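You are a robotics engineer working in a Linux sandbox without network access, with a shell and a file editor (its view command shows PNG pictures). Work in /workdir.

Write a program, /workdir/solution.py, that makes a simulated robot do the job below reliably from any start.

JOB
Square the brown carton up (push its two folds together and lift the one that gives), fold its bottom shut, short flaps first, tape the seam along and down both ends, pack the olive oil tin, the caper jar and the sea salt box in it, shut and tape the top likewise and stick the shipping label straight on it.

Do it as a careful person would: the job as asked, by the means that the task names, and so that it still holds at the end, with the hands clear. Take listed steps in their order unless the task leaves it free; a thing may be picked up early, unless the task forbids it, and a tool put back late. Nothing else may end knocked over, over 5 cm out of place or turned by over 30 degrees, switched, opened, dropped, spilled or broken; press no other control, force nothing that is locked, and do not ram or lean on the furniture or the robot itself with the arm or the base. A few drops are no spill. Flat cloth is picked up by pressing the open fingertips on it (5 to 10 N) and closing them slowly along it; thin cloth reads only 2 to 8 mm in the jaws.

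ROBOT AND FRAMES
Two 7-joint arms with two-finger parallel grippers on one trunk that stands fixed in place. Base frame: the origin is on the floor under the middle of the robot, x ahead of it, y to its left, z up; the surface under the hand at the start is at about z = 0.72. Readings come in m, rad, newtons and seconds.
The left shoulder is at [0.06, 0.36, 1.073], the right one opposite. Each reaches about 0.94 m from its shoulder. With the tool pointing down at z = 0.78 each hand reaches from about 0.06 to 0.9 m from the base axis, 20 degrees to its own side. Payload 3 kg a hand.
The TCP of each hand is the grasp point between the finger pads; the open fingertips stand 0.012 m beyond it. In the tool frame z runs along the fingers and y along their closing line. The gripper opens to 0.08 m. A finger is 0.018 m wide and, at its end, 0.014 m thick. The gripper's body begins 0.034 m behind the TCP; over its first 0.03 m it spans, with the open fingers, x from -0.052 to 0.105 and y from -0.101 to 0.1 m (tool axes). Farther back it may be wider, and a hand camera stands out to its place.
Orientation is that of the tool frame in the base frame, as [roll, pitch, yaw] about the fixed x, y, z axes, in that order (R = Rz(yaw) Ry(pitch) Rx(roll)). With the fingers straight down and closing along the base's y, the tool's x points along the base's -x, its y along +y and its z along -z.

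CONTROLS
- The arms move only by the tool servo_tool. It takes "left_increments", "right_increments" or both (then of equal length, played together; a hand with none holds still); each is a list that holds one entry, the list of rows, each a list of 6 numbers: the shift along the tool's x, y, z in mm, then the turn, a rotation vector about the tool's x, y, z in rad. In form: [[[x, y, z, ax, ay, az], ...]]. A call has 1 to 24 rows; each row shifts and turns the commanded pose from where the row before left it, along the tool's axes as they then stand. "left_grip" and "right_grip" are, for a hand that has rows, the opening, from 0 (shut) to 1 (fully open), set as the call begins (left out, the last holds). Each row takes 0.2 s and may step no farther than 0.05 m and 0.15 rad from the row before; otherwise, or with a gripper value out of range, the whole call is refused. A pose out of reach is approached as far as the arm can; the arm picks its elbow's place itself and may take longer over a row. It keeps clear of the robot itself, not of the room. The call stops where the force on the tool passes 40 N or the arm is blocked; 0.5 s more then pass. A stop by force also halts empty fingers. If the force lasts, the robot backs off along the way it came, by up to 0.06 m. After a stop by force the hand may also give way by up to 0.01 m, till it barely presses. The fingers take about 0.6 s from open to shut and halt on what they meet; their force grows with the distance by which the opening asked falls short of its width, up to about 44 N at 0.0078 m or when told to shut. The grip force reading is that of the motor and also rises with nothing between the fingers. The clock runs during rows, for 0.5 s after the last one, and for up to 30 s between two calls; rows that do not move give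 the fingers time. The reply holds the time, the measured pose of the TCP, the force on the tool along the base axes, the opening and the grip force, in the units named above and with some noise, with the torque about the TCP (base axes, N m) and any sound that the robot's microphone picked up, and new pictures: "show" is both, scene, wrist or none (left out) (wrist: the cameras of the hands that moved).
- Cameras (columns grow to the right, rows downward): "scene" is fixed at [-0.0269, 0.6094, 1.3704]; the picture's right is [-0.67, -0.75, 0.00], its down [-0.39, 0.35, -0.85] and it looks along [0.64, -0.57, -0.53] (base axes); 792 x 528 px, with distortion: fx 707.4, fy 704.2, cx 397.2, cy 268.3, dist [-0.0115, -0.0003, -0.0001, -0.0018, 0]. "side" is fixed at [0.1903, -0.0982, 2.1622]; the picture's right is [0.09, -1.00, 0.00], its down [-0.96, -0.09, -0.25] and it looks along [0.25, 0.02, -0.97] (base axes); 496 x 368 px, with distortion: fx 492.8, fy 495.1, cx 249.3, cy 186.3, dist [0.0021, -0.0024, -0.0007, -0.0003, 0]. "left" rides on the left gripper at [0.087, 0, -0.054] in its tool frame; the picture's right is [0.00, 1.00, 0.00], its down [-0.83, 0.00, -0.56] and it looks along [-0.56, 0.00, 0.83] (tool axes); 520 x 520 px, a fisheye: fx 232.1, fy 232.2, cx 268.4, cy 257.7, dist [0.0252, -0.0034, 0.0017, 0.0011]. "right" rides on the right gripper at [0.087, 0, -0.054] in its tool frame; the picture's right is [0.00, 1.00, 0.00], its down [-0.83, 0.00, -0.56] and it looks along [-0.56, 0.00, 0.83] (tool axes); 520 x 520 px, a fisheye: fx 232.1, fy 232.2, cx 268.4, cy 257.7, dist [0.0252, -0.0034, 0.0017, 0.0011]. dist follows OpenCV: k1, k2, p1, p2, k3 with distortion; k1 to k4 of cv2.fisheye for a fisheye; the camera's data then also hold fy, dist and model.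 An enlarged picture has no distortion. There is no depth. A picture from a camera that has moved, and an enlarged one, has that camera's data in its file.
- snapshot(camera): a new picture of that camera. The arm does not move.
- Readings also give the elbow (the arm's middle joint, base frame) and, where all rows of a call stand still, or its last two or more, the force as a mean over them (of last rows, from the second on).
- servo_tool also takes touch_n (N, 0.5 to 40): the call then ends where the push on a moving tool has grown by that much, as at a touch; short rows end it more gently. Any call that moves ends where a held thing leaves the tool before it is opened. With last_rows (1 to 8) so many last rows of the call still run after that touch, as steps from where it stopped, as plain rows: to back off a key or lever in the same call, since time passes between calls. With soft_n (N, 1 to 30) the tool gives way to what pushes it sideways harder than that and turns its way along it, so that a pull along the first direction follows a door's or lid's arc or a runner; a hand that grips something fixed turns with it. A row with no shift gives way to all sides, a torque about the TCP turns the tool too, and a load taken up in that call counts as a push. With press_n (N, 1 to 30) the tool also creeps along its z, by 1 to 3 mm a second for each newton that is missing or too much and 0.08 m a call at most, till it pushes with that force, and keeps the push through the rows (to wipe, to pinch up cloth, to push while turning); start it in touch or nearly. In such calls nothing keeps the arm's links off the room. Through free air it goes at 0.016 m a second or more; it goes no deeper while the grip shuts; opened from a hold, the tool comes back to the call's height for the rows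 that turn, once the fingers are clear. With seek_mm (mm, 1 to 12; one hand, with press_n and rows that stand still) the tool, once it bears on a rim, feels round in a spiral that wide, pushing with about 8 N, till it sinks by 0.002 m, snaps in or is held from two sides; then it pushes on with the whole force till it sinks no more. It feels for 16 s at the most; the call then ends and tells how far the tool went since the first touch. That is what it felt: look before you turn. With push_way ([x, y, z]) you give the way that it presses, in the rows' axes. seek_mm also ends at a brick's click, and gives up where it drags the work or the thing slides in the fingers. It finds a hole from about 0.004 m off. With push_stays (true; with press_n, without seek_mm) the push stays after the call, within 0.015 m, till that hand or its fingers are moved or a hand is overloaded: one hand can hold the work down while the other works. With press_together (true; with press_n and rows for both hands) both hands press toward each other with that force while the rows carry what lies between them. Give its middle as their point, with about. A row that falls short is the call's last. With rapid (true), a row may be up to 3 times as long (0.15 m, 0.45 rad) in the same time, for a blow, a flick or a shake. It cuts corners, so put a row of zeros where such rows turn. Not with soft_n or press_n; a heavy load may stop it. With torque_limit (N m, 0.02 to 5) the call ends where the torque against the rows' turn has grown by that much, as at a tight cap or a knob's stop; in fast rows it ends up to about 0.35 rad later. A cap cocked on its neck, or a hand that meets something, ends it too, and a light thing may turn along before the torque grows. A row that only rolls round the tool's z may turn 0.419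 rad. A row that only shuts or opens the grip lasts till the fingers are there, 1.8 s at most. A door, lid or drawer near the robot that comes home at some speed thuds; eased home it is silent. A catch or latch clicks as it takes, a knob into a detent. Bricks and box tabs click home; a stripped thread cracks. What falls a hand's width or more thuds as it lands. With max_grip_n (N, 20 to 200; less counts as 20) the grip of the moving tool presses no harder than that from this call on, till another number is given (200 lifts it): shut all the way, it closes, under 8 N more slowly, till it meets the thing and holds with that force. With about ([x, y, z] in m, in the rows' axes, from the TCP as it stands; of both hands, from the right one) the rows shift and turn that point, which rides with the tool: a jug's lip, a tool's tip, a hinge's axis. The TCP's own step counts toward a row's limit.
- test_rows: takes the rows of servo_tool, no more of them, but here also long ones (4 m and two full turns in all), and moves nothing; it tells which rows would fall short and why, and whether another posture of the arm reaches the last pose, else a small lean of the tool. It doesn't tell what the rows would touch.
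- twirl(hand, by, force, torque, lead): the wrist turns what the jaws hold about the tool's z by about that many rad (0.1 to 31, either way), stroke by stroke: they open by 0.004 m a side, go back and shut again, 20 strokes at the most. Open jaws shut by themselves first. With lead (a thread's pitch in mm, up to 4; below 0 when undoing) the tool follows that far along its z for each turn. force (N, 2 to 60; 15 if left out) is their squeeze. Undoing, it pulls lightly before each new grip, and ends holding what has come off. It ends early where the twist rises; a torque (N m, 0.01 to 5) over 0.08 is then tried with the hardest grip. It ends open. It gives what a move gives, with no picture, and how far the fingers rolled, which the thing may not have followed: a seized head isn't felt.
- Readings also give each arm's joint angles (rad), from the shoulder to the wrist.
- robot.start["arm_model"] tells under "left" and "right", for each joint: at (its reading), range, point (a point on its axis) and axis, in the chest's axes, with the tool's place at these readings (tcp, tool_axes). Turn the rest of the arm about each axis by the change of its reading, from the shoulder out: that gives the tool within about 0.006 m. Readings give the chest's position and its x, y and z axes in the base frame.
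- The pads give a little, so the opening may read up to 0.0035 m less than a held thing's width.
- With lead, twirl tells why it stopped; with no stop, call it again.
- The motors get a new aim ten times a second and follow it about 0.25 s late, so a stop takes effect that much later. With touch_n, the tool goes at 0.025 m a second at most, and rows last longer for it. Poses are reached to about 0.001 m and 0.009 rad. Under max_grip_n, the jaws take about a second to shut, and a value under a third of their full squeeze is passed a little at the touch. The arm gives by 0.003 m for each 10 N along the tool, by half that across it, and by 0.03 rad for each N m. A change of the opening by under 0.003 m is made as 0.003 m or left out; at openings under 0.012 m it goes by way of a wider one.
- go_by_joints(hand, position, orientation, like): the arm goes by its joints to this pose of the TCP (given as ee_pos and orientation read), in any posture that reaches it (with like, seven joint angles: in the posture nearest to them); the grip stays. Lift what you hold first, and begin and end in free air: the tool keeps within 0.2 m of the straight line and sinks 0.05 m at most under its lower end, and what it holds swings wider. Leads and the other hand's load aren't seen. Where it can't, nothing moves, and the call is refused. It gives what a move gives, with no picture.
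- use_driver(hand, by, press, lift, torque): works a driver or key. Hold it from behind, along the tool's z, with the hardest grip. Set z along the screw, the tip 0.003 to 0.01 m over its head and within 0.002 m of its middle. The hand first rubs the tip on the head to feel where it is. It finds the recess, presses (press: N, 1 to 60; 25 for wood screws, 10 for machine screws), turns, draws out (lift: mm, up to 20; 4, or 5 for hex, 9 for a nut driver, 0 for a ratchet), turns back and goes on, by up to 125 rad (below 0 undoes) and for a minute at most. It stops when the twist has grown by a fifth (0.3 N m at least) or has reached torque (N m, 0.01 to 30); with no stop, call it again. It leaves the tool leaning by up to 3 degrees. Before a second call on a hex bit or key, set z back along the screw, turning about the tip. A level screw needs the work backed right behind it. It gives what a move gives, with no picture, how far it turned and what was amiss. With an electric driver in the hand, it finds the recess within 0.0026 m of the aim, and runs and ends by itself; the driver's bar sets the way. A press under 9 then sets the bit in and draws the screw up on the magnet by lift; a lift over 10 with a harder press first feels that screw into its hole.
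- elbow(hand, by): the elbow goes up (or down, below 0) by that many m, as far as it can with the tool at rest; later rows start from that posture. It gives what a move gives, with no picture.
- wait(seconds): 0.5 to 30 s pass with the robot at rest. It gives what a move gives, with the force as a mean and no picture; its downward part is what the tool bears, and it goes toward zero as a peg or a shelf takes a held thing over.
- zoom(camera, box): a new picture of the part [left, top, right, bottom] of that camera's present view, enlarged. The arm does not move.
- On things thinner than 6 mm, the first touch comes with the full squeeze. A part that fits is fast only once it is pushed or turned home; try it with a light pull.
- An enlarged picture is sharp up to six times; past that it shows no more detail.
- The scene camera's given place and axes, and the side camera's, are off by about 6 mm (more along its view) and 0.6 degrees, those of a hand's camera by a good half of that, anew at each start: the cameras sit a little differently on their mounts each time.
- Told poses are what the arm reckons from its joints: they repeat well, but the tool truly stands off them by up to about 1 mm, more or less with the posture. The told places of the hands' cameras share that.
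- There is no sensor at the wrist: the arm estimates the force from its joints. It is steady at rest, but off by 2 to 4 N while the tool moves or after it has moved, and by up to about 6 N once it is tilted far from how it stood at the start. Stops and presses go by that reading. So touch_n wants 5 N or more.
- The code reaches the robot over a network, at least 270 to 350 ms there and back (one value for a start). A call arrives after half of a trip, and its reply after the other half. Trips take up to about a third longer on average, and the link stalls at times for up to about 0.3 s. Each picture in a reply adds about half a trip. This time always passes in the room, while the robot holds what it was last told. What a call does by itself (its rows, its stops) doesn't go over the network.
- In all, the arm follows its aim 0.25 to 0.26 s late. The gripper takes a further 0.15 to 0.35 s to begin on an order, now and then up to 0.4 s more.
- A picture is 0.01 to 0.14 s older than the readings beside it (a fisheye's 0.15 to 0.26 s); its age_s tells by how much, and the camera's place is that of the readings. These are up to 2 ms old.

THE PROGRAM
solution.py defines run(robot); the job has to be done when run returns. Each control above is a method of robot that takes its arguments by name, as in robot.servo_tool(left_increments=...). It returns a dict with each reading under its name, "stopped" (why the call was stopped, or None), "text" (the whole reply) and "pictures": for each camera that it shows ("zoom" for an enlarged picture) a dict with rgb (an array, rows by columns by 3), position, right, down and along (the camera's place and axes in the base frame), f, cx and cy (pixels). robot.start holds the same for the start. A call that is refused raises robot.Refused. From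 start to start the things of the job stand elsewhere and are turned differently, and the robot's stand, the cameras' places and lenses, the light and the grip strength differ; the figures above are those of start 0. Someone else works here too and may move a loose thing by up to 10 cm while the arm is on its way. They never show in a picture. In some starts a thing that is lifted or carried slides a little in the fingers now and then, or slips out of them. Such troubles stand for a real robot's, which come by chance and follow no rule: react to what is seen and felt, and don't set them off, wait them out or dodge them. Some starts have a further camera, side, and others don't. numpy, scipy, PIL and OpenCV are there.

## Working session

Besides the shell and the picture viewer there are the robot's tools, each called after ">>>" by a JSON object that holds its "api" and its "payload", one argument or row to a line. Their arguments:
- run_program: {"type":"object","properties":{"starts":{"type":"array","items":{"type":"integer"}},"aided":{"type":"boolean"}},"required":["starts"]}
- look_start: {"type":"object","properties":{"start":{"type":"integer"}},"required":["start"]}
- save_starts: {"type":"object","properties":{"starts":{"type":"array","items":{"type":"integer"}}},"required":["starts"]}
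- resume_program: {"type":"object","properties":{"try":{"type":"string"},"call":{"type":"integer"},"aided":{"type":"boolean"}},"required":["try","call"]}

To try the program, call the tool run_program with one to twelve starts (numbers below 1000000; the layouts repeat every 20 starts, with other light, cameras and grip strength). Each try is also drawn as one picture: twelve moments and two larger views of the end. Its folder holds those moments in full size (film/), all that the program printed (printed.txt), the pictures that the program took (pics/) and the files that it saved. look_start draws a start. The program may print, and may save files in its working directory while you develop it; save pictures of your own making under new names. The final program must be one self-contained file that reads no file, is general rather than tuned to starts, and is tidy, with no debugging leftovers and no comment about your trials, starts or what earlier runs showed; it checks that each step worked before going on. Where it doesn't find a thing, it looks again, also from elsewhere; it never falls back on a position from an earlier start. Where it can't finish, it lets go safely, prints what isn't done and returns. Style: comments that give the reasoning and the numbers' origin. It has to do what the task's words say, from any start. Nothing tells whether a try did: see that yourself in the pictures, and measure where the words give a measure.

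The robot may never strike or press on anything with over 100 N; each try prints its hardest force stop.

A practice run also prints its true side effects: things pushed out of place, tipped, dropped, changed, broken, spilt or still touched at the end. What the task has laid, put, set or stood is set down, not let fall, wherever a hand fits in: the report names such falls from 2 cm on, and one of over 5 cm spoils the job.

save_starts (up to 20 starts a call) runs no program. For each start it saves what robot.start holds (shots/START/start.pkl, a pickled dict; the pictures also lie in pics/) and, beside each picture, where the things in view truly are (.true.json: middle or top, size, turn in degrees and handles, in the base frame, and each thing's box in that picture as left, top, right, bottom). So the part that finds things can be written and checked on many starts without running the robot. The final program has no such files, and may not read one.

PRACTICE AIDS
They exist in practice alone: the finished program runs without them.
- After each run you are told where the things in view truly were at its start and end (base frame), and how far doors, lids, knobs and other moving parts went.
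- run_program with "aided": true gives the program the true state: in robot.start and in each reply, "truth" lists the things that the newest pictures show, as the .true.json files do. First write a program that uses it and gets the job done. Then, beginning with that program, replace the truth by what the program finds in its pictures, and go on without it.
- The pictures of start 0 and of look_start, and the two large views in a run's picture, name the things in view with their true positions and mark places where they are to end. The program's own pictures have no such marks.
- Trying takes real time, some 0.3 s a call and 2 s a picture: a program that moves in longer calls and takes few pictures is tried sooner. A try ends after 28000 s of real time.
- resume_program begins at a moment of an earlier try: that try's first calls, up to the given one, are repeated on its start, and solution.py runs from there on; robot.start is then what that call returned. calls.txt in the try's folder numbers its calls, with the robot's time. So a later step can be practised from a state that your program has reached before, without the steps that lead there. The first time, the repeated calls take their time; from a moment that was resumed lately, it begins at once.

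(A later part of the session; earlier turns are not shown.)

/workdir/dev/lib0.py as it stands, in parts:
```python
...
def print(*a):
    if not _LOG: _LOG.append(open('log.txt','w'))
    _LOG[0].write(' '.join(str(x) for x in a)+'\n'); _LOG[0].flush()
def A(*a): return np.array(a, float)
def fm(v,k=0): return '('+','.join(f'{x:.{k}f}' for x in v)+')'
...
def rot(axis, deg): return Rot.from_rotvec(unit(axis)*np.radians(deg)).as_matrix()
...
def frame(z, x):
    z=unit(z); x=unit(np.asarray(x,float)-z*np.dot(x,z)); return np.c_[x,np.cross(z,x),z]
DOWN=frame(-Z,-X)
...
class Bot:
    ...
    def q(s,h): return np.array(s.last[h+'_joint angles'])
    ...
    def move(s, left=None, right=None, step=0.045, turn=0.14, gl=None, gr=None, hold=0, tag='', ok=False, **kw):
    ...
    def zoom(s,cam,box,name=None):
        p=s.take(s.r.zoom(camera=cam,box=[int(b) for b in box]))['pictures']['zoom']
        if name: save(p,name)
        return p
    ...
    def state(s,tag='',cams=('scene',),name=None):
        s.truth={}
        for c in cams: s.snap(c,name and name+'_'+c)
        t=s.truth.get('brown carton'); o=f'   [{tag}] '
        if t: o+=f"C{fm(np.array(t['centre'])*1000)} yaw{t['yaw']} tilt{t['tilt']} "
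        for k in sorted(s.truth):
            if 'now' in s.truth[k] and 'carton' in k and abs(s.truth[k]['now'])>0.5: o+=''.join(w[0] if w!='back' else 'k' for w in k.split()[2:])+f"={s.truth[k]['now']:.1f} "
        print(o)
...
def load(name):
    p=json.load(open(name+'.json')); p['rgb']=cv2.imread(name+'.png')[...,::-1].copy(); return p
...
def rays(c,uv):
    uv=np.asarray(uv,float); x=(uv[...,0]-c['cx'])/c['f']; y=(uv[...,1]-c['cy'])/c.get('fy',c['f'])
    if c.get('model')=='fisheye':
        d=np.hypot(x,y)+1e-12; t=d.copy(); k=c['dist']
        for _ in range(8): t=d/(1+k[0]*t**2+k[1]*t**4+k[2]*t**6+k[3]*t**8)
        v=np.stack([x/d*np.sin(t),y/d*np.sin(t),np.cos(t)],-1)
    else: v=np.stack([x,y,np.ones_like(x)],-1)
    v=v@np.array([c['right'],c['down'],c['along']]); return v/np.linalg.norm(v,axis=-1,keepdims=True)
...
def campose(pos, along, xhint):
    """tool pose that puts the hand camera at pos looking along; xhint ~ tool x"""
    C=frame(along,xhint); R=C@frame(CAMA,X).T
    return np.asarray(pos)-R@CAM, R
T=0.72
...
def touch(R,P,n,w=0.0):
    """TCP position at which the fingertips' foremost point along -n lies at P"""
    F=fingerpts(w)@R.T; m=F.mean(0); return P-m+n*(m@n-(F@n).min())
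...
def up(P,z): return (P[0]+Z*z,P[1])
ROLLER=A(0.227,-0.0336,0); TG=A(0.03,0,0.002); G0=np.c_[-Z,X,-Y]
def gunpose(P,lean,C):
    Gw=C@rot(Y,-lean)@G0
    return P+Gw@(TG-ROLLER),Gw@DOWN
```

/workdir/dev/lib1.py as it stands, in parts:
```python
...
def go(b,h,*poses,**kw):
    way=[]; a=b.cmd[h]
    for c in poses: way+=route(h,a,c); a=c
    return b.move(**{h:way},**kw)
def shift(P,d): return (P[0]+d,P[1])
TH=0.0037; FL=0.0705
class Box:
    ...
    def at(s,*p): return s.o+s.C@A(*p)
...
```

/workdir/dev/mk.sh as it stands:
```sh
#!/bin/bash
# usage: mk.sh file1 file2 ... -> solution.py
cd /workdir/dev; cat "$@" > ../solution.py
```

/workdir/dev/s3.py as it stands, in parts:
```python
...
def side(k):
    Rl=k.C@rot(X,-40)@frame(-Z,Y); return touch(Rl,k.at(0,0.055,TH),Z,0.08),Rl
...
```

View /tmp/a.jpg

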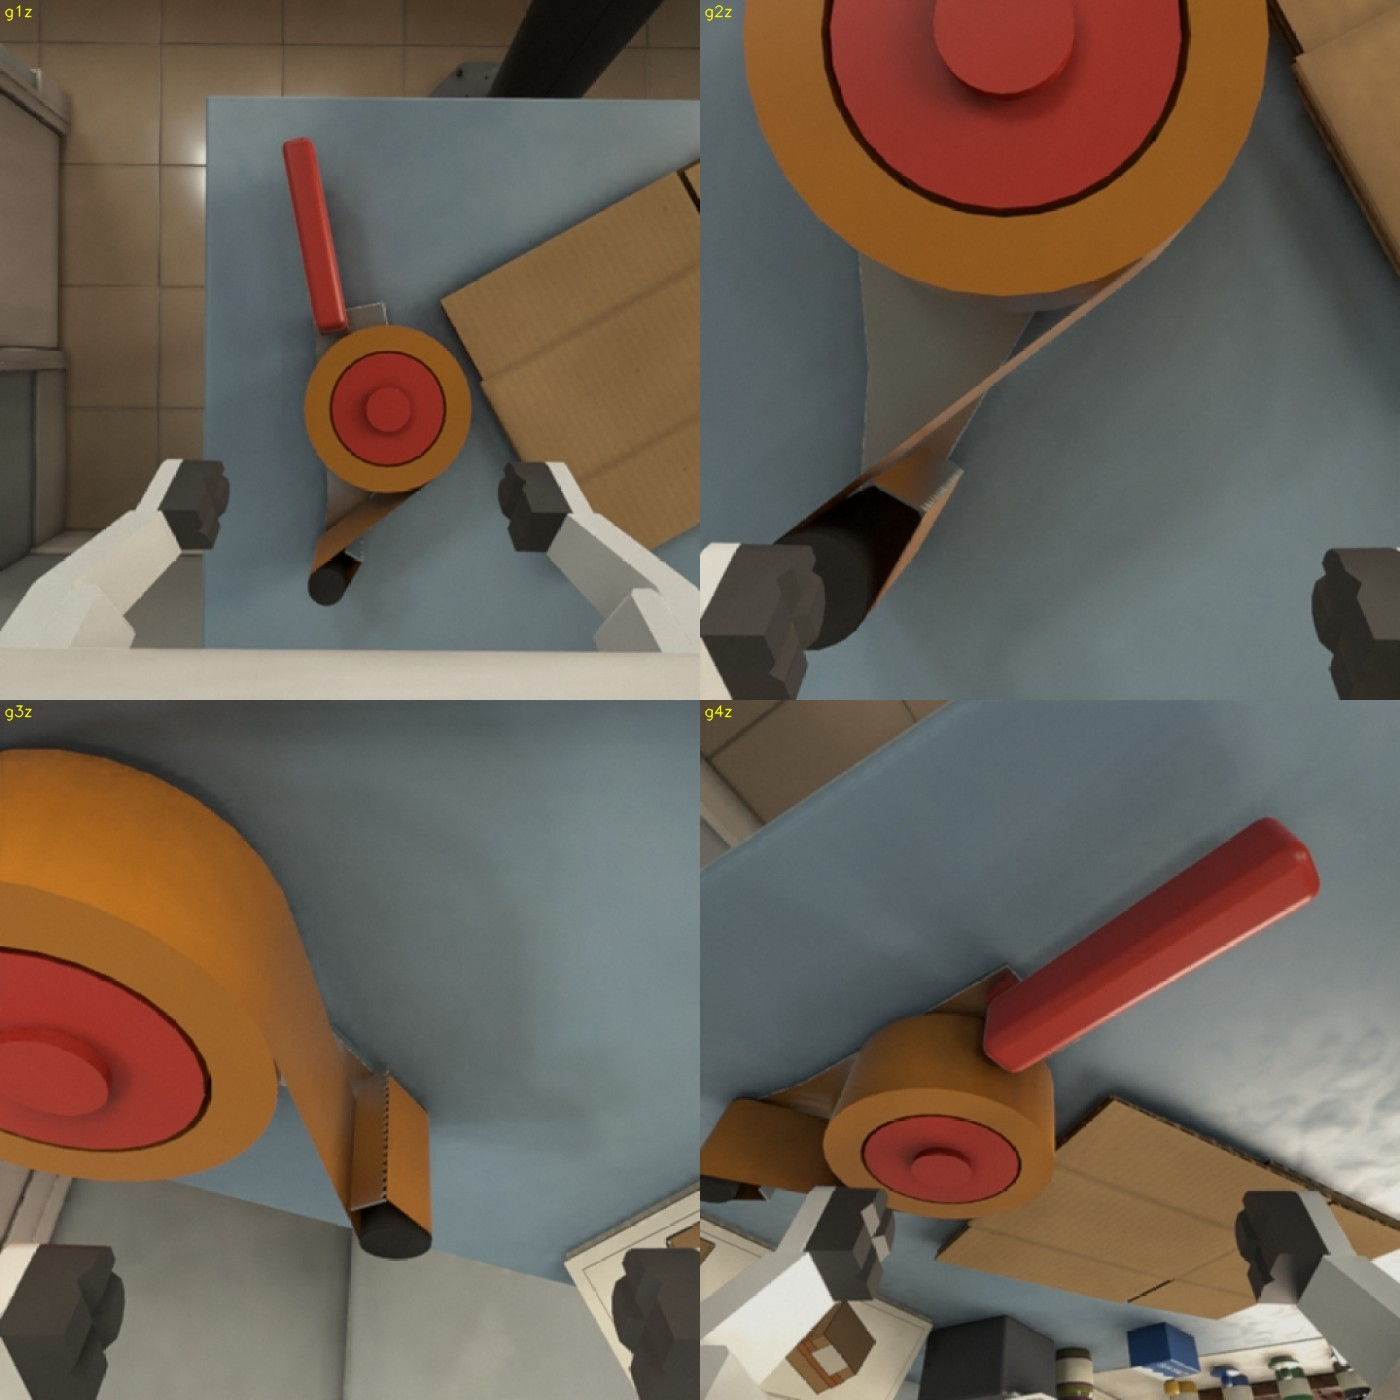

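```bash
cd /workdir/dev
cat > e28.py <<'E'
def main(b):
    k=Box((0.492,-0.198),24.5,0.892); C=k.C; E=0.1087; r=0.012
    g=lambda x,z,lean:gunpose(k.at(x,0,z+TH),lean,C)
    p,R=b.cmd['left']
    cp=k.at(-0.15,0.2,-0.04); V=campose(cp,k.at(-0.12,0,-0.04)-cp,C@A(0,0,1)); V=campose(cp,k.at(-0.12,0,-0.06)-cp,C@A(0,1,-0.2))
    cp=k.at(-0.17,0.17,0.0); V=campose(cp,k.at(-0.12,0,-0.04)-cp,C@A(0,0,-1))
    go(b,'left',shift((p,R),C@A(0,0.1,0.06)),(V[0]+C@A(0,0.1,0.03),V[1]),V,tag='view')
    box=[130,130,390,390]
    b.zoom('left',box,'a0')
    b.move(right=g(-E-r-0.01,-0.06,44),step=0.004,hold=2,tag='o1'); b.zoom('left',box,'a1')
    b.move(right=g(-E-r-0.03,-0.08,44),step=0.004,hold=2,tag='o2'); b.zoom('left',box,'a2'); b.state()
    b.move(right=g(-E-r-0.05,-0.10,44),step=0.004,hold=2,tag='o3'); b.zoom('left',box,'a3'); b.state()
E
./mk.sh lib0.py lib1.py e28.py
```

```text
(no output)
```

>>> {"api": "resume_program", "payload": {
  "try": "036_start5",
  "call": 104,
  "aided": true
}}

```text
start 5: the program ran to its end; ended at 255 s after 10 calls; force stops 0; side effects: order gun is still touched; picture: runs/037_start5/film.png
truly, at the start (base frame, m): brown carton middle [0.518, -0.125, 0.722], turned -90.0 degrees; olive oil tin middle [0.422, 0.16, 0.74], turned -38.0 degrees; brown carton inside top [0.473, -0.125, 0.793], turned -90.0 degrees; caper jar middle [0.596, 0.136, 0.753], turned -19.0 degrees; sea salt box middle [0.755, 0.088, 0.74], turned -99.0 degrees; shipping label middle [0.743, -0.045, 0.795], turned -90.0 degrees; brown carton back top flap middle [0.604, -0.265, 0.731], turned to 0.0 degrees (shut 90.0, open 0.0); brown carton back wall middle [0.518, -0.265, 0.731], turned to 178.0 degrees (shut 90.0, open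 0.0); brown carton front top flap middle [0.604, -0.125, 0.722], turned to 0.0 degrees (shut 90.0, open 0.0); green lid middle [0.513, 0.265, 0.732], turned -90.0 degrees; brown carton right top flap middle [0.6, -0.3, 0.724], turned to -0.0 degrees (shut 90.0, open 0.0); brown carton left top flap middle [0.6, -0.09, 0.728], turned to 0.0 degrees (shut 90.0, open 0.0); blue lid middle [0.598, 0.265, 0.732], turned -90.0 degrees; brown carton right wall middle [0.518, -0.3, 0.724], turned to 2.0 degrees (shut 90.0, open 0.0); brown carton left wall middle [0.518, -0.09, 0.728], turned to 2.0 degrees (shut 90.0, open 0.0); black lid middle [0.428, 0.265, 0.732], turned -90.0 degrees
truly, at the end (base frame, m): brown carton middle [0.522, -0.261, 0.841], turned 26.0 degrees; olive oil tin middle [0.422, 0.16, 0.74], turned -38.0 degrees; brown carton inside top [0.491, -0.196, 0.886], turned 26.0 degrees; caper jar middle [0.596, 0.136, 0.753], turned -19.0 degrees; sea salt box middle [0.755, 0.088, 0.74], turned -99.0 degrees; shipping label middle [0.743, -0.045, 0.795], turned -90.0 degrees; red tape gun middle [0.282, -0.294, 0.933], turned 24.0 degrees; brown carton left bottom flap middle [0.431, -0.227, 0.888], turned to 90.0 degrees (shut 90.0, open 0.0); brown carton left wall middle [0.398, -0.241, 0.841], turned to 87.2 degrees (shut 90.0, open 0.0); brown carton back bottom flap middle [0.482, -0.161, 0.892], turned to 90.3 degrees (shut 90.0, open 0.0); brown carton back wall middle [0.466, -0.129, 0.841], turned to 92.8 degrees (shut 90.0, open 0.0); brown carton left top flap middle [0.398, -0.241, 0.759], turned to 0.0 degrees (shut 90.0, open 0.0); brown carton front bottom flap middle [0.507, -0.229, 0.892], turned to 90.3 degrees (shut 90.0, open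 0.0); brown carton back top flap middle [0.466, -0.129, 0.755], turned to 0.6 degrees (shut 90.0, open 0.0); brown carton right bottom flap middle [0.558, -0.163, 0.888], turned to 90.0 degrees (shut 90.0, open 0.0); brown carton front top flap middle [0.522, -0.26, 0.755], turned to 1.2 degrees (shut 90.0, open 0.0)
truly, parts that move: brown carton back top flap turns from 90 (shut) to 0 (open) degrees: 0 at the start, 0 to 2.6 on the way, 0.6 at the end; brown carton back wall turns from 90 (shut) to 0 (open) degrees: 178 at the start, 91.6 to 178 on the way, 92.8 at the end; brown carton front top flap turns from 90 (shut) to 0 (open) degrees: 0 at the start, -0.7 to 1.4 on the way, 1.2 at the end; brown carton right top flap turns from 90 (shut) to 0 (open) degrees: -0 at the start, -0 to -0 on the way, -0 at the end; brown carton left top flap turns from 90 (shut) to 0 (open) degrees: 0 at the start, 0 to 0 on the way, 0 at the end; brown carton right wall turns from 90 (shut) to 0 (open) degrees: 2 at the start, 2 to 88.4 on the way, 87.2 at the end; brown carton left wall turns from 90 (shut) to 0 (open) degrees: 2 at the start, 2 to 88.4 on the way, 87.2 at the end; brown carton left bottom flap turns from 90 (shut) to 0 (open) degrees: 78.2 at the start, 78.1 to 96.2 on the way, 90 at the end
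```

```bash
cd /workdir; dev/L; dev/M 2 600 'a?' 'z*'
```

```text
/workdir/runs/037_start5
#1 view l p(332,-188,909) e(-1,1,-3) a0.5 F(0.9,-1.6,1.5) o80.0
#3 o1 r p(272,-301,1000) e(0,0,-0) a1.0 F(1.6,-0.9,-3.2) o22.1
#5 o2 r p(254,-309,980) e(1,0,-1) a1.0 F(1.7,-1.3,-2.3) o22.1
   [] C(522,-261,841) yaw26.0 tilt90 kbf=90.3 ktf=0.6 kw=92.8 fbf=90.3 ftf=1.2 lbf=90.0 lw=87.2 rbf=90.0 
#8 o3 r p(237,-316,960) e(2,1,-1) a1.0 F(2.0,-2.3,-2.5) o22.1
   [] C(522,-261,841) yaw26.0 tilt90 kbf=90.3 ktf=0.6 kw=92.8 fbf=90.3 ftf=1.2 lbf=90.0 lw=87.2 rbf=90.0 
```

View /tmp/a.jpg

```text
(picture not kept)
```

```bash
cd /workdir/dev
cat > s5.py <<'E'
from s2 import *
from lib0 import load,rays,project
k=Box((0.492,-0.198),24.5,0.892); C=k.C; E=0.1087; r=0.012
g=lambda x,z,lean:gunpose(k.at(x,0,z+TH),lean,C)
def togun(c,uv,P,w):
    Gw=P[1]@DOWN.T; o=P[0]-Gw@TG; p=Gw.T@(np.array(c['position'])-o); d=rays(c,np.array(uv)*520/600)@Gw
    return p+d*((w-p[2])/d[2])
for n,P,pts in (('a1',g(-E-r-0.01,-0.06,44),dict(roller=(318,252),redge=(348,252),blade=(346,319),pl1=(338,249),pl2=(310,242),pl3=(320,563))),('a2',g(-E-r-0.03,-0.08,44),dict(roller=(271,199),redge=(302,199),blade=(297,265),pl1=(291,193),pl2=(259,185),pl3=(265,499))),('a3',g(-E-r-0.05,-0.10,44),dict(roller=(224,145),redge=(256,148),blade=(249,204),pl1=(242,137),pl2=(211,126),pl3=(206,432)))):
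    c=load('../runs/037_start5/'+n)
    print(n,{a:fm(togun(c,uv,P,-0.025 if a[0]!='p' else -0.028)*1000,1) for a,uv in pts.items()})
c=load('../runs/037_start5/a3')
def tobox(uv,ax,val):
    p=C.T@(np.array(c['position'])-k.o); d=rays(c,np.array(uv)*520/600)@C; return p+d*((val-p[ax])/d[ax])
for uv in ((381,351),(340,358),(383,402),(342,398),(467,405),(317,395)): print(fm(tobox(uv,0,-E)*1000,1))
E
python3 s5.py
```

```text
a1 {'roller': '(224.5,-30.2,-25.0)', 'redge': '(233.6,-22.4,-25.0)', 'blade': '(214.1,-5.2,-25.0)', 'pl1': '(230.0,-25.8,-28.0)', 'pl2': '(223.7,-34.8,-28.0)', 'pl3': '(150.3,41.8,-28.0)'}
a2 {'roller': '(225.1,-28.3,-25.0)', 'redge': '(234.4,-20.9,-25.0)', 'blade': '(214.4,-3.7,-25.0)', 'pl1': '(231.3,-24.7,-28.0)', 'pl2': '(224.2,-34.4,-28.0)', 'pl3': '(151.6,43.5,-28.0)'}
a3 {'roller': '(225.9,-26.5,-25.0)', 'redge': '(234.7,-18.6,-25.0)', 'blade': '(216.8,-3.7,-25.0)', 'pl1': '(232.1,-23.8,-28.0)', 'pl2': '(226.0,-33.7,-28.0)', 'pl3': '(152.6,43.8,-28.0)'}
(-108.7,32.0,-15.2)
(-108.7,-14.8,-15.9)
(-108.7,32.5,2.2)
(-108.7,-12.4,1.8)
(-108.7,81.2,1.5)
(-108.7,-55.3,1.2)
```

```bash
cd /workdir/dev; cat > e29.py <<'E'
def look(b,k,s,name):
    C=k.C; cp=k.at(s*0.2,0.13,0.0); V=campose(cp,k.at(s*0.11,0,-0.04)-cp,C@A(0,0,-1))
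    go(b,'left',(V[0]+C@A(0,0.08,0.05),V[1]),V); b.zoom('left',[130,130,390,390],name)
def main(b):
    k=Box((0.49,-0.198),24,0.892); C=k.C; E=0.1087; r=0.012
    g=lambda x,z,lean:gunpose(k.at(x,0,z+TH),lean,C)
    Rl=C@rot(X,-40)@frame(-Z,Y); H=lambda z:(touch(Rl,k.at(0,0.055,TH+z),Z,0.08),Rl)
    b.move(left=H(-0.009),step=0.003,hold=2,tag='side')
    b.move(right=[g(-0.04,r-0.004,25),g(-E+0.01,r-0.004,55)],step=0.008,hold=2,tag='edge')
    b.move(right=[g(-E-(r-0.006)*np.sin(a),(r-0.004)*np.cos(a),55) for a in np.linspace(0,np.pi/2,6)],step=0.004,hold=2,tag='round')
    for z in (-0.025,-0.05,-0.072):
        b.move(right=g(-E-r+0.006,z,55),step=0.004,hold=2,tag='leg')
    print(b.q('right'))
    for th in (50,46,42,38,34):
        b.move(right=g(-E-r+0.006,-0.072,th),turn=0.03,hold=2,tag=f'cut{th}')
    b.move(right=g(-E-0.05,-0.072,40),step=0.004,hold=2,tag='off'); b.state('off')
    b.move(right=[g(-E-0.05,0.05,30),shift(g(-E,0.08,0),-C[:,1]*0.25)])
    b.move(left=H(0.05),step=0.02); look(b,k,-1,'a0'); b.move(left=shift(b.cmd['left'],C@A(0.05,0.12,0.1))); look(b,k,1,'a1')
E
./mk.sh lib0.py lib1.py e29.py
```

```text
(no output)
```

>>> {"api": "resume_program", "payload": {
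  "try": "036_start5",
  "call": 100,
  "aided": true
}}

```text
start 5: the program ran to its end; ended at 276 s after 21 calls; force stops 0; side effects: order back is still touched; order gun is still touched; picture: runs/038_start5/film.png
truly, at the start (base frame, m): brown carton middle [0.518, -0.125, 0.722], turned -90.0 degrees; olive oil tin middle [0.422, 0.16, 0.74], turned -38.0 degrees; brown carton inside top [0.473, -0.125, 0.793], turned -90.0 degrees; caper jar middle [0.596, 0.136, 0.753], turned -19.0 degrees; sea salt box middle [0.755, 0.088, 0.74], turned -99.0 degrees; shipping label middle [0.743, -0.045, 0.795], turned -90.0 degrees; brown carton back top flap middle [0.604, -0.265, 0.731], turned to 0.0 degrees (shut 90.0, open 0.0); brown carton back wall middle [0.518, -0.265, 0.731], turned to 178.0 degrees (shut 90.0, open 0.0); brown carton front top flap middle [0.604, -0.125, 0.722], turned to 0.0 degrees (shut 90.0, open 0.0); green lid middle [0.513, 0.265, 0.732], turned -90.0 degrees; brown carton right top flap middle [0.6, -0.3, 0.724], turned to -0.0 degrees (shut 90.0, open 0.0); brown carton left top flap middle [0.6, -0.09, 0.728], turned to 0.0 degrees (shut 90.0, open 0.0); blue lid middle [0.598, 0.265, 0.732], turned -90.0 degrees; brown carton right wall middle [0.518, -0.3, 0.724], turned to 2.0 degrees (shut 90.0, open 0.0); brown carton left wall middle [0.518, -0.09, 0.728], turned to 2.0 degrees (shut 90.0, open 0.0); black lid middle [0.428, 0.265, 0.732], turned -90.0 degrees
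truly, at the end (base frame, m): brown carton middle [0.517, -0.268, 0.841], turned 24.0 degrees; olive oil tin middle [0.422, 0.16, 0.74], turned -38.0 degrees; brown carton inside top [0.488, -0.202, 0.886], turned 24.0 degrees; caper jar middle [0.596, 0.136, 0.753], turned -19.0 degrees; sea salt box middle [0.755, 0.088, 0.74], turned -99.0 degrees; shipping label middle [0.743, -0.045, 0.795], turned -90.0 degrees; brown carton right bottom flap middle [0.556, -0.171, 0.888], turned to 90.0 degrees (shut 90.0, open 0.0); brown carton right wall middle [0.589, -0.158, 0.841], turned to 87.2 degrees (shut 90.0, open 0.0); red tape gun middle [0.538, -0.45, 1.108], turned 60.0 degrees; brown carton back bottom flap middle [0.479, -0.166, 0.892], turned to 90.3 degrees (shut 90.0, open 0.0); brown carton back wall middle [0.465, -0.134, 0.841], turned to 92.8 degrees (shut 90.0, open 0.0); brown carton right top flap middle [0.589, -0.158, 0.759], turned to -0.0 degrees (shut 90.0, open 0.0); brown carton front bottom flap middle [0.502, -0.235, 0.892], turned to 90.3 degrees (shut 90.0, open 0.0); brown carton back top flap middle [0.465, -0.133, 0.755], turned to -0.8 degrees (shut 90.0, open 0.0); brown carton left bottom flap middle [0.426, -0.231, 0.888], turned to 90.0 degrees (shut 90.0, open 0.0); label feeder middle [0.769, -0.045, 0.757], turned -90.0 degrees
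truly, parts that move: brown carton back top flap turns from 90 (shut) to 0 (open) degrees: 0 at the start, -0.8 to 2.6 on the way, -0.8 at the end; brown carton back wall turns from 90 (shut) to 0 (open) degrees: 178 at the start, 91.6 to 178 on the way, 92.8 at the end; brown carton front top flap turns from 90 (shut) to 0 (open) degrees: 0 at the start, -0.7 to 1.5 on the way, 1.5 at the end; brown carton right top flap turns from 90 (shut) to 0 (open) degrees: -0 at the start, -0 to -0 on the way, -0 at the end; brown carton left top flap turns from 90 (shut) to 0 (open) degrees: 0 at the start, 0 to 0 on the way, 0 at the end; brown carton right wall turns from 90 (shut) to 0 (open) degrees: 2 at the start, 2 to 88.4 on the way, 87.2 at the end; brown carton left wall turns from 90 (shut) to 0 (open) degrees: 2 at the start, 2 to 88.4 on the way, 87.2 at the end; brown carton left bottom flap turns from 90 (shut) to 0 (open) degrees: 78.2 at the start, 78.1 to 96.2 on the way, 90 at the end
```

```bash
cd /workdir; dev/L; dev/M 2 500 'a?' 'z*'
```

```text
/workdir/runs/038_start5
#1 side l p(465,-141,908) e(0,-0,6) a0.4 F(1.8,-0.4,16.5) o80.0
#3 edge r p(271,-296,1040) e(-0,2,-4) a0.6 F(0.9,-0.3,0.5) o22.1
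    ['heard: rip, rip']
#4 round r p(256,-302,1034) e(-1,2,-2) a2.4 F(-2.1,-0.9,6.7) o22.4
    ['heard: rip']
#5 leg r p(256,-303,1009) e(-0,1,-2) a2.9 F(-0.8,-0.8,9.2) o25.3
    ['heard: rip']
#6 leg r p(256,-303,984) e(-1,1,-2) a3.5 F(-0.7,-2.2,9.5) o28.5
#7 leg r p(256,-303,963) e(0,2,-1) a4.2 F(-2.3,-1.6,10.0) o31.4
    ['heard: rip']
[-0.374  0.044 -0.113  2.768  0.696  1.834 -0.827]
#8 cut50 r p(268,-297,975) e(-0,2,-1) a4.2 F(-0.7,-1.3,9.6) o32.3
    ['heard: rip']
#9 cut46 r p(278,-293,984) e(-0,2,-1) a4.4 F(-0.2,-0.4,11.2) o32.6
#10 cut42 r p(288,-289,993) e(-0,1,1) a4.7 F(-0.8,-2.5,12.9) o33.3
#11 cut38 r p(299,-283,1001) e(-0,2,1) a4.9 F(-1.4,-2.3,12.9) o34.2
    ['heard: rip']
#12 cut34 r p(311,-278,1008) e(0,1,2) a5.4 F(-1.6,-2.0,15.9) o34.9
    ['heard: rip']
#13 off r p(254,-304,995) e(0,2,-1) a3.3 F(-0.8,-1.7,8.2) o35.2
    ['heard: rip, rip, rip']
   [off] C(516,-266,841) yaw24.0 tilt90 kbf=90.3 kw=92.8 fbf=90.3 lbf=90.0 lw=87.2 rbf=90.0 rw=87.2 
    ['heard: rip, snap']
```

View /tmp/a.jpg

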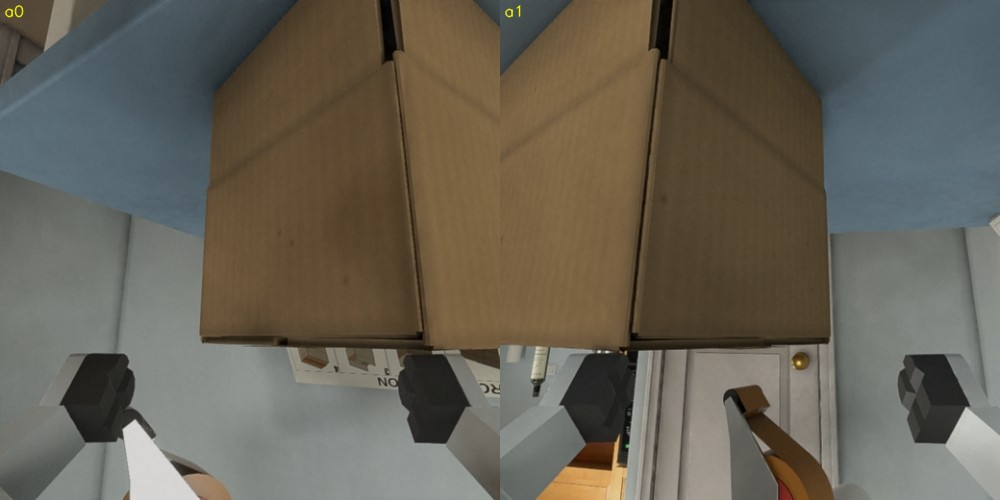

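```bash
cd /workdir
cat dev/e23.py; cat runs/029*/log.txt | cut -c1-140; for r in 005 007; do sed -n '/^def run/,$p' runs/${r}_*/solution.py | tail -28; cat runs/${r}_*/log.txt 2>/dev/null| cut -c1-140 | tail -30; done
```

```text
def run(robot):
    b=Bot(robot)
    C=rot(Z,-4); o=A(0.481,-0.1855,0.8957)
    b.cmd['left']=(b.cmd['left'][0]-Z*0.005,b.cmd['left'][1])
    g=lambda x,z,lean:gunpose(o+C@A(x,0,z),lean,C)
    E=0.1087; r=0.012
    def look(n,left=False):
        b.zoom('right',[130,20,400,290],n+'_r'); b.state(n,('left',),name=n)
        ex=[k for k in b.truth if 'tape' in k and k!='red tape gun']
        for k in ex: print(k,b.truth[k])
    b.move(right=[(A(0.56,-0.42,1.15),g(0,0,0)[1]),g(E+0.05,0.05,-10)],turn=0.1,step=0.03,tag='work')
    b.move(right=g(E+r+0.012,-0.05,-20),step=0.02,hold=2,tag='near'); look('a')
    b.move(right=g(E+r-0.007,-0.05,-20),step=0.003,hold=3,tag='on'); look('b')
    b.move(right=g(E+r-0.007,-0.01,-20),step=0.004,hold=2,tag='up'); look('c')
    b.move(right=[g(E+(r-0.006)*np.cos(a),(r-0.004)*np.sin(a),-20+30*np.sin(a)) for a in np.linspace(0,np.pi/2,12)],step=0.004,hold=2,tag='corner'); look('d')
    b.move(right=g(0.05,r-0.004,10),step=0.005,hold=2,tag='top'); look('e')
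    b.move(right=g(0.05,r+0.03,10),step=0.004,hold=2,tag='lift'); look('f'); b.snap('scene','f_scene')
#2 work r p(706,-203,1133) e(-0,0,-0) a0.1 F(-0.5,-1.4,-2.3) o22.1
#3 near r p(711,-204,1019) e(-1,-0,-0) a0.3 F(0.3,-0.7,-2.5) o22.1
   [a] C(473,-257,841) yaw-4.0 tilt90 kbf=89.6 kw=92.8 fbf=89.0 ftf=1.3 lbf=89.7 lw=87.2 rbf=89.7 rw=87.2 
#6 on r p(694,-202,1021) e(1,-0,1) a1.8 F(3.9,-1.3,-3.7) o22.1
   [b] C(472,-257,842) yaw-4.0 tilt90 kbf=89.6 kw=92.8 fbf=89.1 ftf=1.3 lbf=89.7 lw=87.2 rbf=89.7 rw=87.2 
#9 up r p(693,-203,1060) e(-0,-0,0) a1.6 F(3.6,-1.6,-4.4) o22.1
    ['heard: rip']
   [c] C(472,-257,842) yaw-4.0 tilt90 kbf=89.6 kw=92.8 fbf=89.1 ftf=1.5 lbf=89.7 lw=87.2 rbf=89.7 rw=87.2 
#13 corner r p(588,-195,1105) e(-1,0,2) a0.6 F(4.6,-1.1,0.8) o22.1
   [d] C(473,-257,841) yaw-4.0 tilt90 kbf=89.7 kw=92.8 fbf=89.2 ftf=1.5 lbf=89.7 lw=87.2 rbf=89.7 rw=87.2 
#16 top r p(529,-190,1108) e(-1,1,4) a0.7 F(-0.1,-1.0,7.9) o22.1
    ['heard: rip']
   [e] C(473,-257,841) yaw-4.0 tilt90 kbf=90.3 kw=90.8 fbf=90.3 ftf=1.4 lbf=90.0 lw=89.2 rbf=90.0 rw=89.2 
#19 lift r p(529,-191,1137) e(-1,0,-0) a0.4 F(0.6,-0.5,-5.4) o22.1
   [f] C(473,-257,841) yaw-4.0 tilt90 kbf=90.3 kw=90.8 fbf=90.3 ftf=1.4 lbf=90.0 lw=89.2 rbf=90.0 rw=89.2 
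def run(robot):
    b=Bot(robot)
    c=np.array(b.truth['brown carton']['centre']); c[2]=T
    mid=c+A(0,-0.07,0)
    b.move(right=(mid+A(0,0,0.04),DOWN),tag='over')
    b.move(right=(mid+A(0,0,0.0225),DOWN),tag='touch',hold=3)
    p=b.cmd['right'][0]
    b.move(right=(p+A(0,0.06,0),DOWN),step=0.01,tag='slide')
    b.move(right=(p+A(0,0.06,0.08),DOWN),tag='up')
    b.state('slid')
    def corner(side,lean,pt):
        # tool pose whose inner lower finger edge is at pt; lean outward
        R=rot(X,-side*lean)@frame(-Z,side*Y)
        return pt-R@A(-0.009,0,0.012),R
    for (ll,lh,rl,rh) in [(0,0.001,0,0.001),(8,0.003,8,0.009),(8,0.001,0,0.0095),(8,0.003,8,0.007)]:
        print('CONFIG',ll,lh,rl,rh)
        c=np.array(b.truth['brown carton']['centre']); c[2]=T
        L=lambda d,z=0: corner(1,ll,c+A(0,0.105-d,lh+z)); R=lambda d,z=0: corner(-1,rl,c+A(0,-0.245+d,rh+z))
        b.move(left=L(-0.01,0.06),right=R(-0.01,0.06),gl=0.05,gr=0.05,tag='above')
        b.move(left=L(-0.01),right=R(-0.01),step=0.02,tag='down')
        for d,z in [(0.005,0),(0.010,0),(0.015,0),(0.015,0.004),(0.015,0.010),(0.016,0.02)]:
            b.move(left=L(d),right=R(d,z),step=0.002,hold=2,tag=f'{d} {z}')
            b.state()
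            if b.truth['brown carton back wall']['now']<170: break
        b.move(left=L(-0.01),right=R(-0.01),step=0.005,tag='out')
        b.move(left=L(-0.01,0.06),right=R(-0.01,0.06))
        b.state()
        if b.truth['brown carton back wall']['now']<170: break
        b.truth={}; b.snap('scene',name); t=b.truth.get('red tape gun')
        if not t: b.snap('right'); t=b.truth.get('red tape gun')
        p,R=b.pose('right')
        if t: print(tag,'gun in tool',fm(R.T@(np.array(t['centre'])-p)*1000),fm(R.T@(np.array(t['handles'][0])-p)*1000),t['yaw'],t['tilt'],fm(b.q('right'),2))
    t=b.truth['red tape gun']; G=rot(Z,t['yaw']); o=np.array(t['handles'][0])+G@A(0.007,0,0)
    Tg=A(0.03,0,0.002); Rg=DOWN
    p=o+G@Tg; R=G@Rg
    b.move(right=(p+A(0,0,0.1),R),gr=0.05); b.move(right=(p,R),step=0.02); 
    b.grip('right',0,hold=3,tag='grip'); gs('gripped')
    b.move(right=(p+A(0,0,0.05),R),step=0.01,hold=3,tag='lift'); gs('lifted','lift')
    b.move(right=(p+A(0,0,0.25),R),step=0.03)
    ROLLER=A(0.222,-0.0336,0)
    G0=np.c_[-Z,X,-Y]
    def gun(P,lean):
        Gw=rot(Y,-lean)@G0
        return P+Gw@(Tg-ROLLER),Gw@Rg
    c=np.array(b.truth['brown carton']['centre']) if 'brown carton' in b.truth else A(0.476,-0.036,0.722)
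    P=A(c[0]+0.09,c[1]-0.16,T+0.013+0.012)
    b.move(right=gun(P+A(0,0,0.1),20),step=0.03,turn=0.1,hold=3,tag='work'); gs('work','work')
    b.move(right=gun(P+A(0,0,0.02),20),step=0.02,hold=3,tag='near')
    b.move(right=gun(P-A(0,0,0.015),20),step=0.002,touch_n=5,tag='touch'); gs('touch','touch')
    print('roller',b.pose('right')[0]-(gun(P,20)[0]))
    dz=(b.pose('right')[0]-(gun(P,20)[0]))[2]-0.002; P=P+A(0,0,dz)
    for k,d in enumerate([0,0.02,0.06,0.12]):
        b.move(right=gun(P-A(d,0,0),20),step=0.005,hold=3,tag=f'roll{d}'); gs('roll',f'roll{k}')
    b.zoom('right',[160,60,370,270],'w0')
    b.move(right=gun(P-A(d,0,-0.03),20),step=0.005,hold=3,tag=f'up'); gs('up','up')
    b.zoom('right',[160,60,370,270],'w1')
#3 grip r p(486,-392,751) e(-0,-0,0) a0.3 F(0.1,-1.5,0.4) o22.1
gripped gun in tool (-57,18,2) (36,-0,2) 9.0 0 (-0.04,0.42,-0.02,2.58,0.05,0.15,-0.27)
#5 lift r p(486,-392,801) e(-1,-0,0) a0.4 F(0.0,-0.8,-3.6) o22.1
lifted gun in tool (-58,18,2) (36,0,3) 9.0 0 (-0.03,0.26,-0.04,2.62,0.04,0.27,-0.27)
#8 work r p(532,-198,1037) e(0,0,-0) a0.2 F(1.3,-3.3,-2.5) o22.1
work gun in tool (-57,17,2) (36,0,2) -1.0 90 (-0.03,0.16,-0.08,2.35,1.49,1.65,0.27)
#10 near r p(532,-198,957) e(-0,0,0) a0.3 F(2.0,-1.6,-2.3) o22.1
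  STOP stopped in row 11 (right hand): the force on the tool changed by as much as was asked; the comm
#11 touch r p(531,-198,941) e(0,0,0) a0.0 F(2.9,-1.9,-1.4) o22.1
touch gun in tool (-57,17,2) (36,0,3) -1.0 90 (-0.04,0.39,-0.07,2.31,1.49,1.63,0.09)
roller [-0.0007  0.0001  0.0042]
#13 roll0 r p(533,-198,940) e(1,-0,1) a0.6 F(2.7,-1.7,4.6) o22.1
roll gun in tool (-57,18,2) (36,0,2) 0.0 90 (-0.04,0.41,-0.07,2.30,1.49,1.64,0.08)
#15 roll0.02 r p(513,-198,940) e(1,0,1) a0.9 F(5.0,-3.6,5.3) o22.1
roll gun in tool (-57,18,2) (36,0,2) 0.0 90 (-0.04,0.37,-0.07,2.36,1.49,1.64,0.04)
#17 roll0.06 r p(473,-198,940) e(1,-0,1) a0.8 F(3.1,-2.7,4.8) o22.1
roll gun in tool (-57,17,2) (36,0,2) 0.0 90 (-0.05,0.30,-0.07,2.48,1.47,1.64,-0.00)
#19 roll0.12 r p(412,-198,940) e(1,-1,1) a1.1 F(4.6,-3.4,6.1) o22.1
roll gun in tool (-57,17,2) (36,1,3) 0.0 90 (-0.06,0.19,-0.08,2.66,1.44,1.63,-0.08)
#22 up r p(411,-199,968) e(-1,-1,-1) a0.2 F(3.6,-2.6,-3.5) o22.1
up gun in tool (-57,18,2) (36,-0,3) 0.0 90 (-0.06,0.09,-0.08,2.69,1.44,1.63,0.01)
```

```bash
cd /workdir; ls runs/029*/*.png runs/030*/*.png; dev/M @2 2 760 leafA leafB
```

```text
runs/029_start5/a_left.png
runs/029_start5/a_r.png
runs/029_start5/b_left.png
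runs/029_start5/b_r.png
runs/029_start5/c_left.png
runs/029_start5/c_r.png
runs/029_start5/d_left.png
runs/029_start5/d_r.png
runs/029_start5/e_left.png
runs/029_start5/e_r.png
runs/029_start5/f_left.png
runs/029_start5/f_r.png
runs/029_start5/f_scene.png
runs/029_start5/film.png
runs/030_start5/a_left.png
runs/030_start5/b_left.png
runs/030_start5/c_left.png
runs/030_start5/d_left.png
runs/030_start5/e_left.png
runs/030_start5/f08_left.png
runs/030_start5/f16_left.png
runs/030_start5/f24_left.png
runs/030_start5/f32_left.png
runs/030_start5/film.png
runs/030_start5/g_left.png
runs/030_start5/g_scene.png
```

View /tmp/a.jpg

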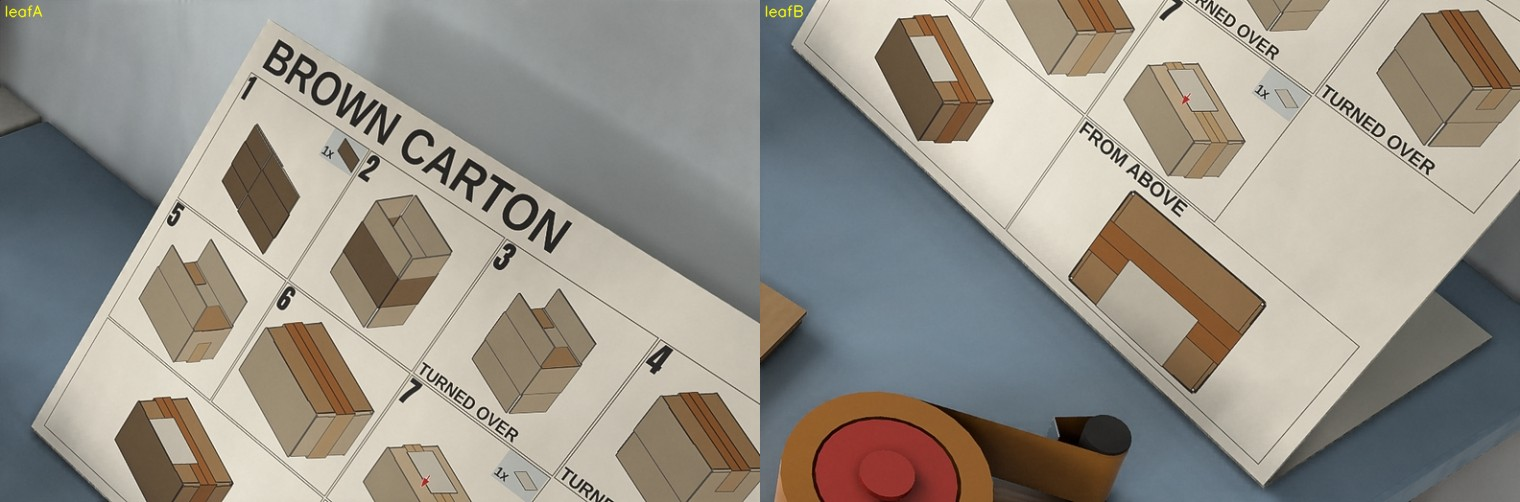

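```bash
cd /workdir/dev; sed -i 's/ROLLER=A(0.227,-0.0336,0)/ROLLER=A(0.225,-0.032,0)/' lib0.py; cat >> lib1.py <<'E'
def look_end(b,k,s,name):
    C=k.C; cp=k.at(s*0.22,0.10,0.03); V=campose(cp,k.at(s*0.11,0,-0.04)-cp,C@A(0,0,-1))
    go(b,'left',(V[0]+C@A(0,0.1,0.08),V[1]),V); b.zoom('left',[130,130,390,390],name)
E
cat > e30.py <<'E'
def main(b):
    k=Box((0.49,-0.198),24,0.892); C=k.C; E=0.1087; r=0.012
    g=lambda x,z,lean:gunpose(k.at(x,0,z+TH),lean,C)
    b.cmd['left']=up(b.cmd['left'],-0.005)
    Rl=C@rot(Y,-25)@frame(-Z,-X); P=lambda z:(touch(Rl,k.at(-0.085,0,TH+z),Z,0.05),Rl)
    b.move(right=[g(E+0.04,0.02,-25),g(E+r+0.012,-0.045,-25)],step=0.02,hold=2,tag='near')
    b.move(right=g(E+r-0.009,-0.045,-25),step=0.003,hold=2,tag='on')
    for z in (-0.03,-0.015,0): b.move(right=g(E+r-0.009,z,-25),step=0.004,hold=2,tag='up')
    b.move(right=[g(E+(r-0.008)*np.cos(a),(r-0.004)*np.sin(a),-25+15*np.sin(a)) for a in np.linspace(0,np.pi/2,6)],step=0.005,hold=2,tag='corner')
    b.move(right=g(0.05,r-0.004,0),step=0.005,hold=2,tag='top')
    b.move(left=P(0.06),step=0.01)
    Rs=C@rot(X,-40)@frame(-Z,Y); H=lambda z:(touch(Rs,k.at(0,0.055,TH+z),Z,0.08),Rs)
    go(b,'left',shift(P(0.08),C[:,1]*0.15),shift(H(0.06),C[:,1]*0.06),H(0.015),gl=0.08); b.move(left=H(-0.008),step=0.003,hold=2,tag='side')
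    b.move(right=[g(-0.04,r-0.004,15),g(-E+0.01,r-0.004,30)],step=0.008,hold=2,tag='edge')
    b.move(right=[g(-E-r*0.5,r-0.005,40),g(-E-r-0.004,0.002,55),g(-E-r-0.004,-0.006,55)],step=0.004,hold=2,tag='round')
    b.move(right=g(-E-r+0.005,-0.008,55),step=0.003,hold=2,tag='in')
    for z in (-0.025,-0.05,-0.072):
        b.move(right=g(-E-r+0.005,z,55),step=0.004,hold=2,tag='leg')
    print(b.q('right'))
    for th in (50,46,42,38):
        b.move(right=g(-E-r+0.005,-0.072,th),turn=0.03,hold=2,tag=f'cut{th}')
    b.move(right=g(-E-0.05,-0.072,45),step=0.004,hold=2,tag='off'); b.state('off')
    b.move(right=[g(-E-0.05,0.05,30),shift(g(-E,0.08,0),-C[:,1]*0.25)])
    b.move(left=H(0.05),step=0.02); look_end(b,k,-1,'a0'); b.move(left=shift(b.cmd['left'],C@A(0.05,0.12,0.1))); look_end(b,k,1,'a1')
E
./mk.sh lib0.py lib1.py e30.py
```

```text
(no output)
```

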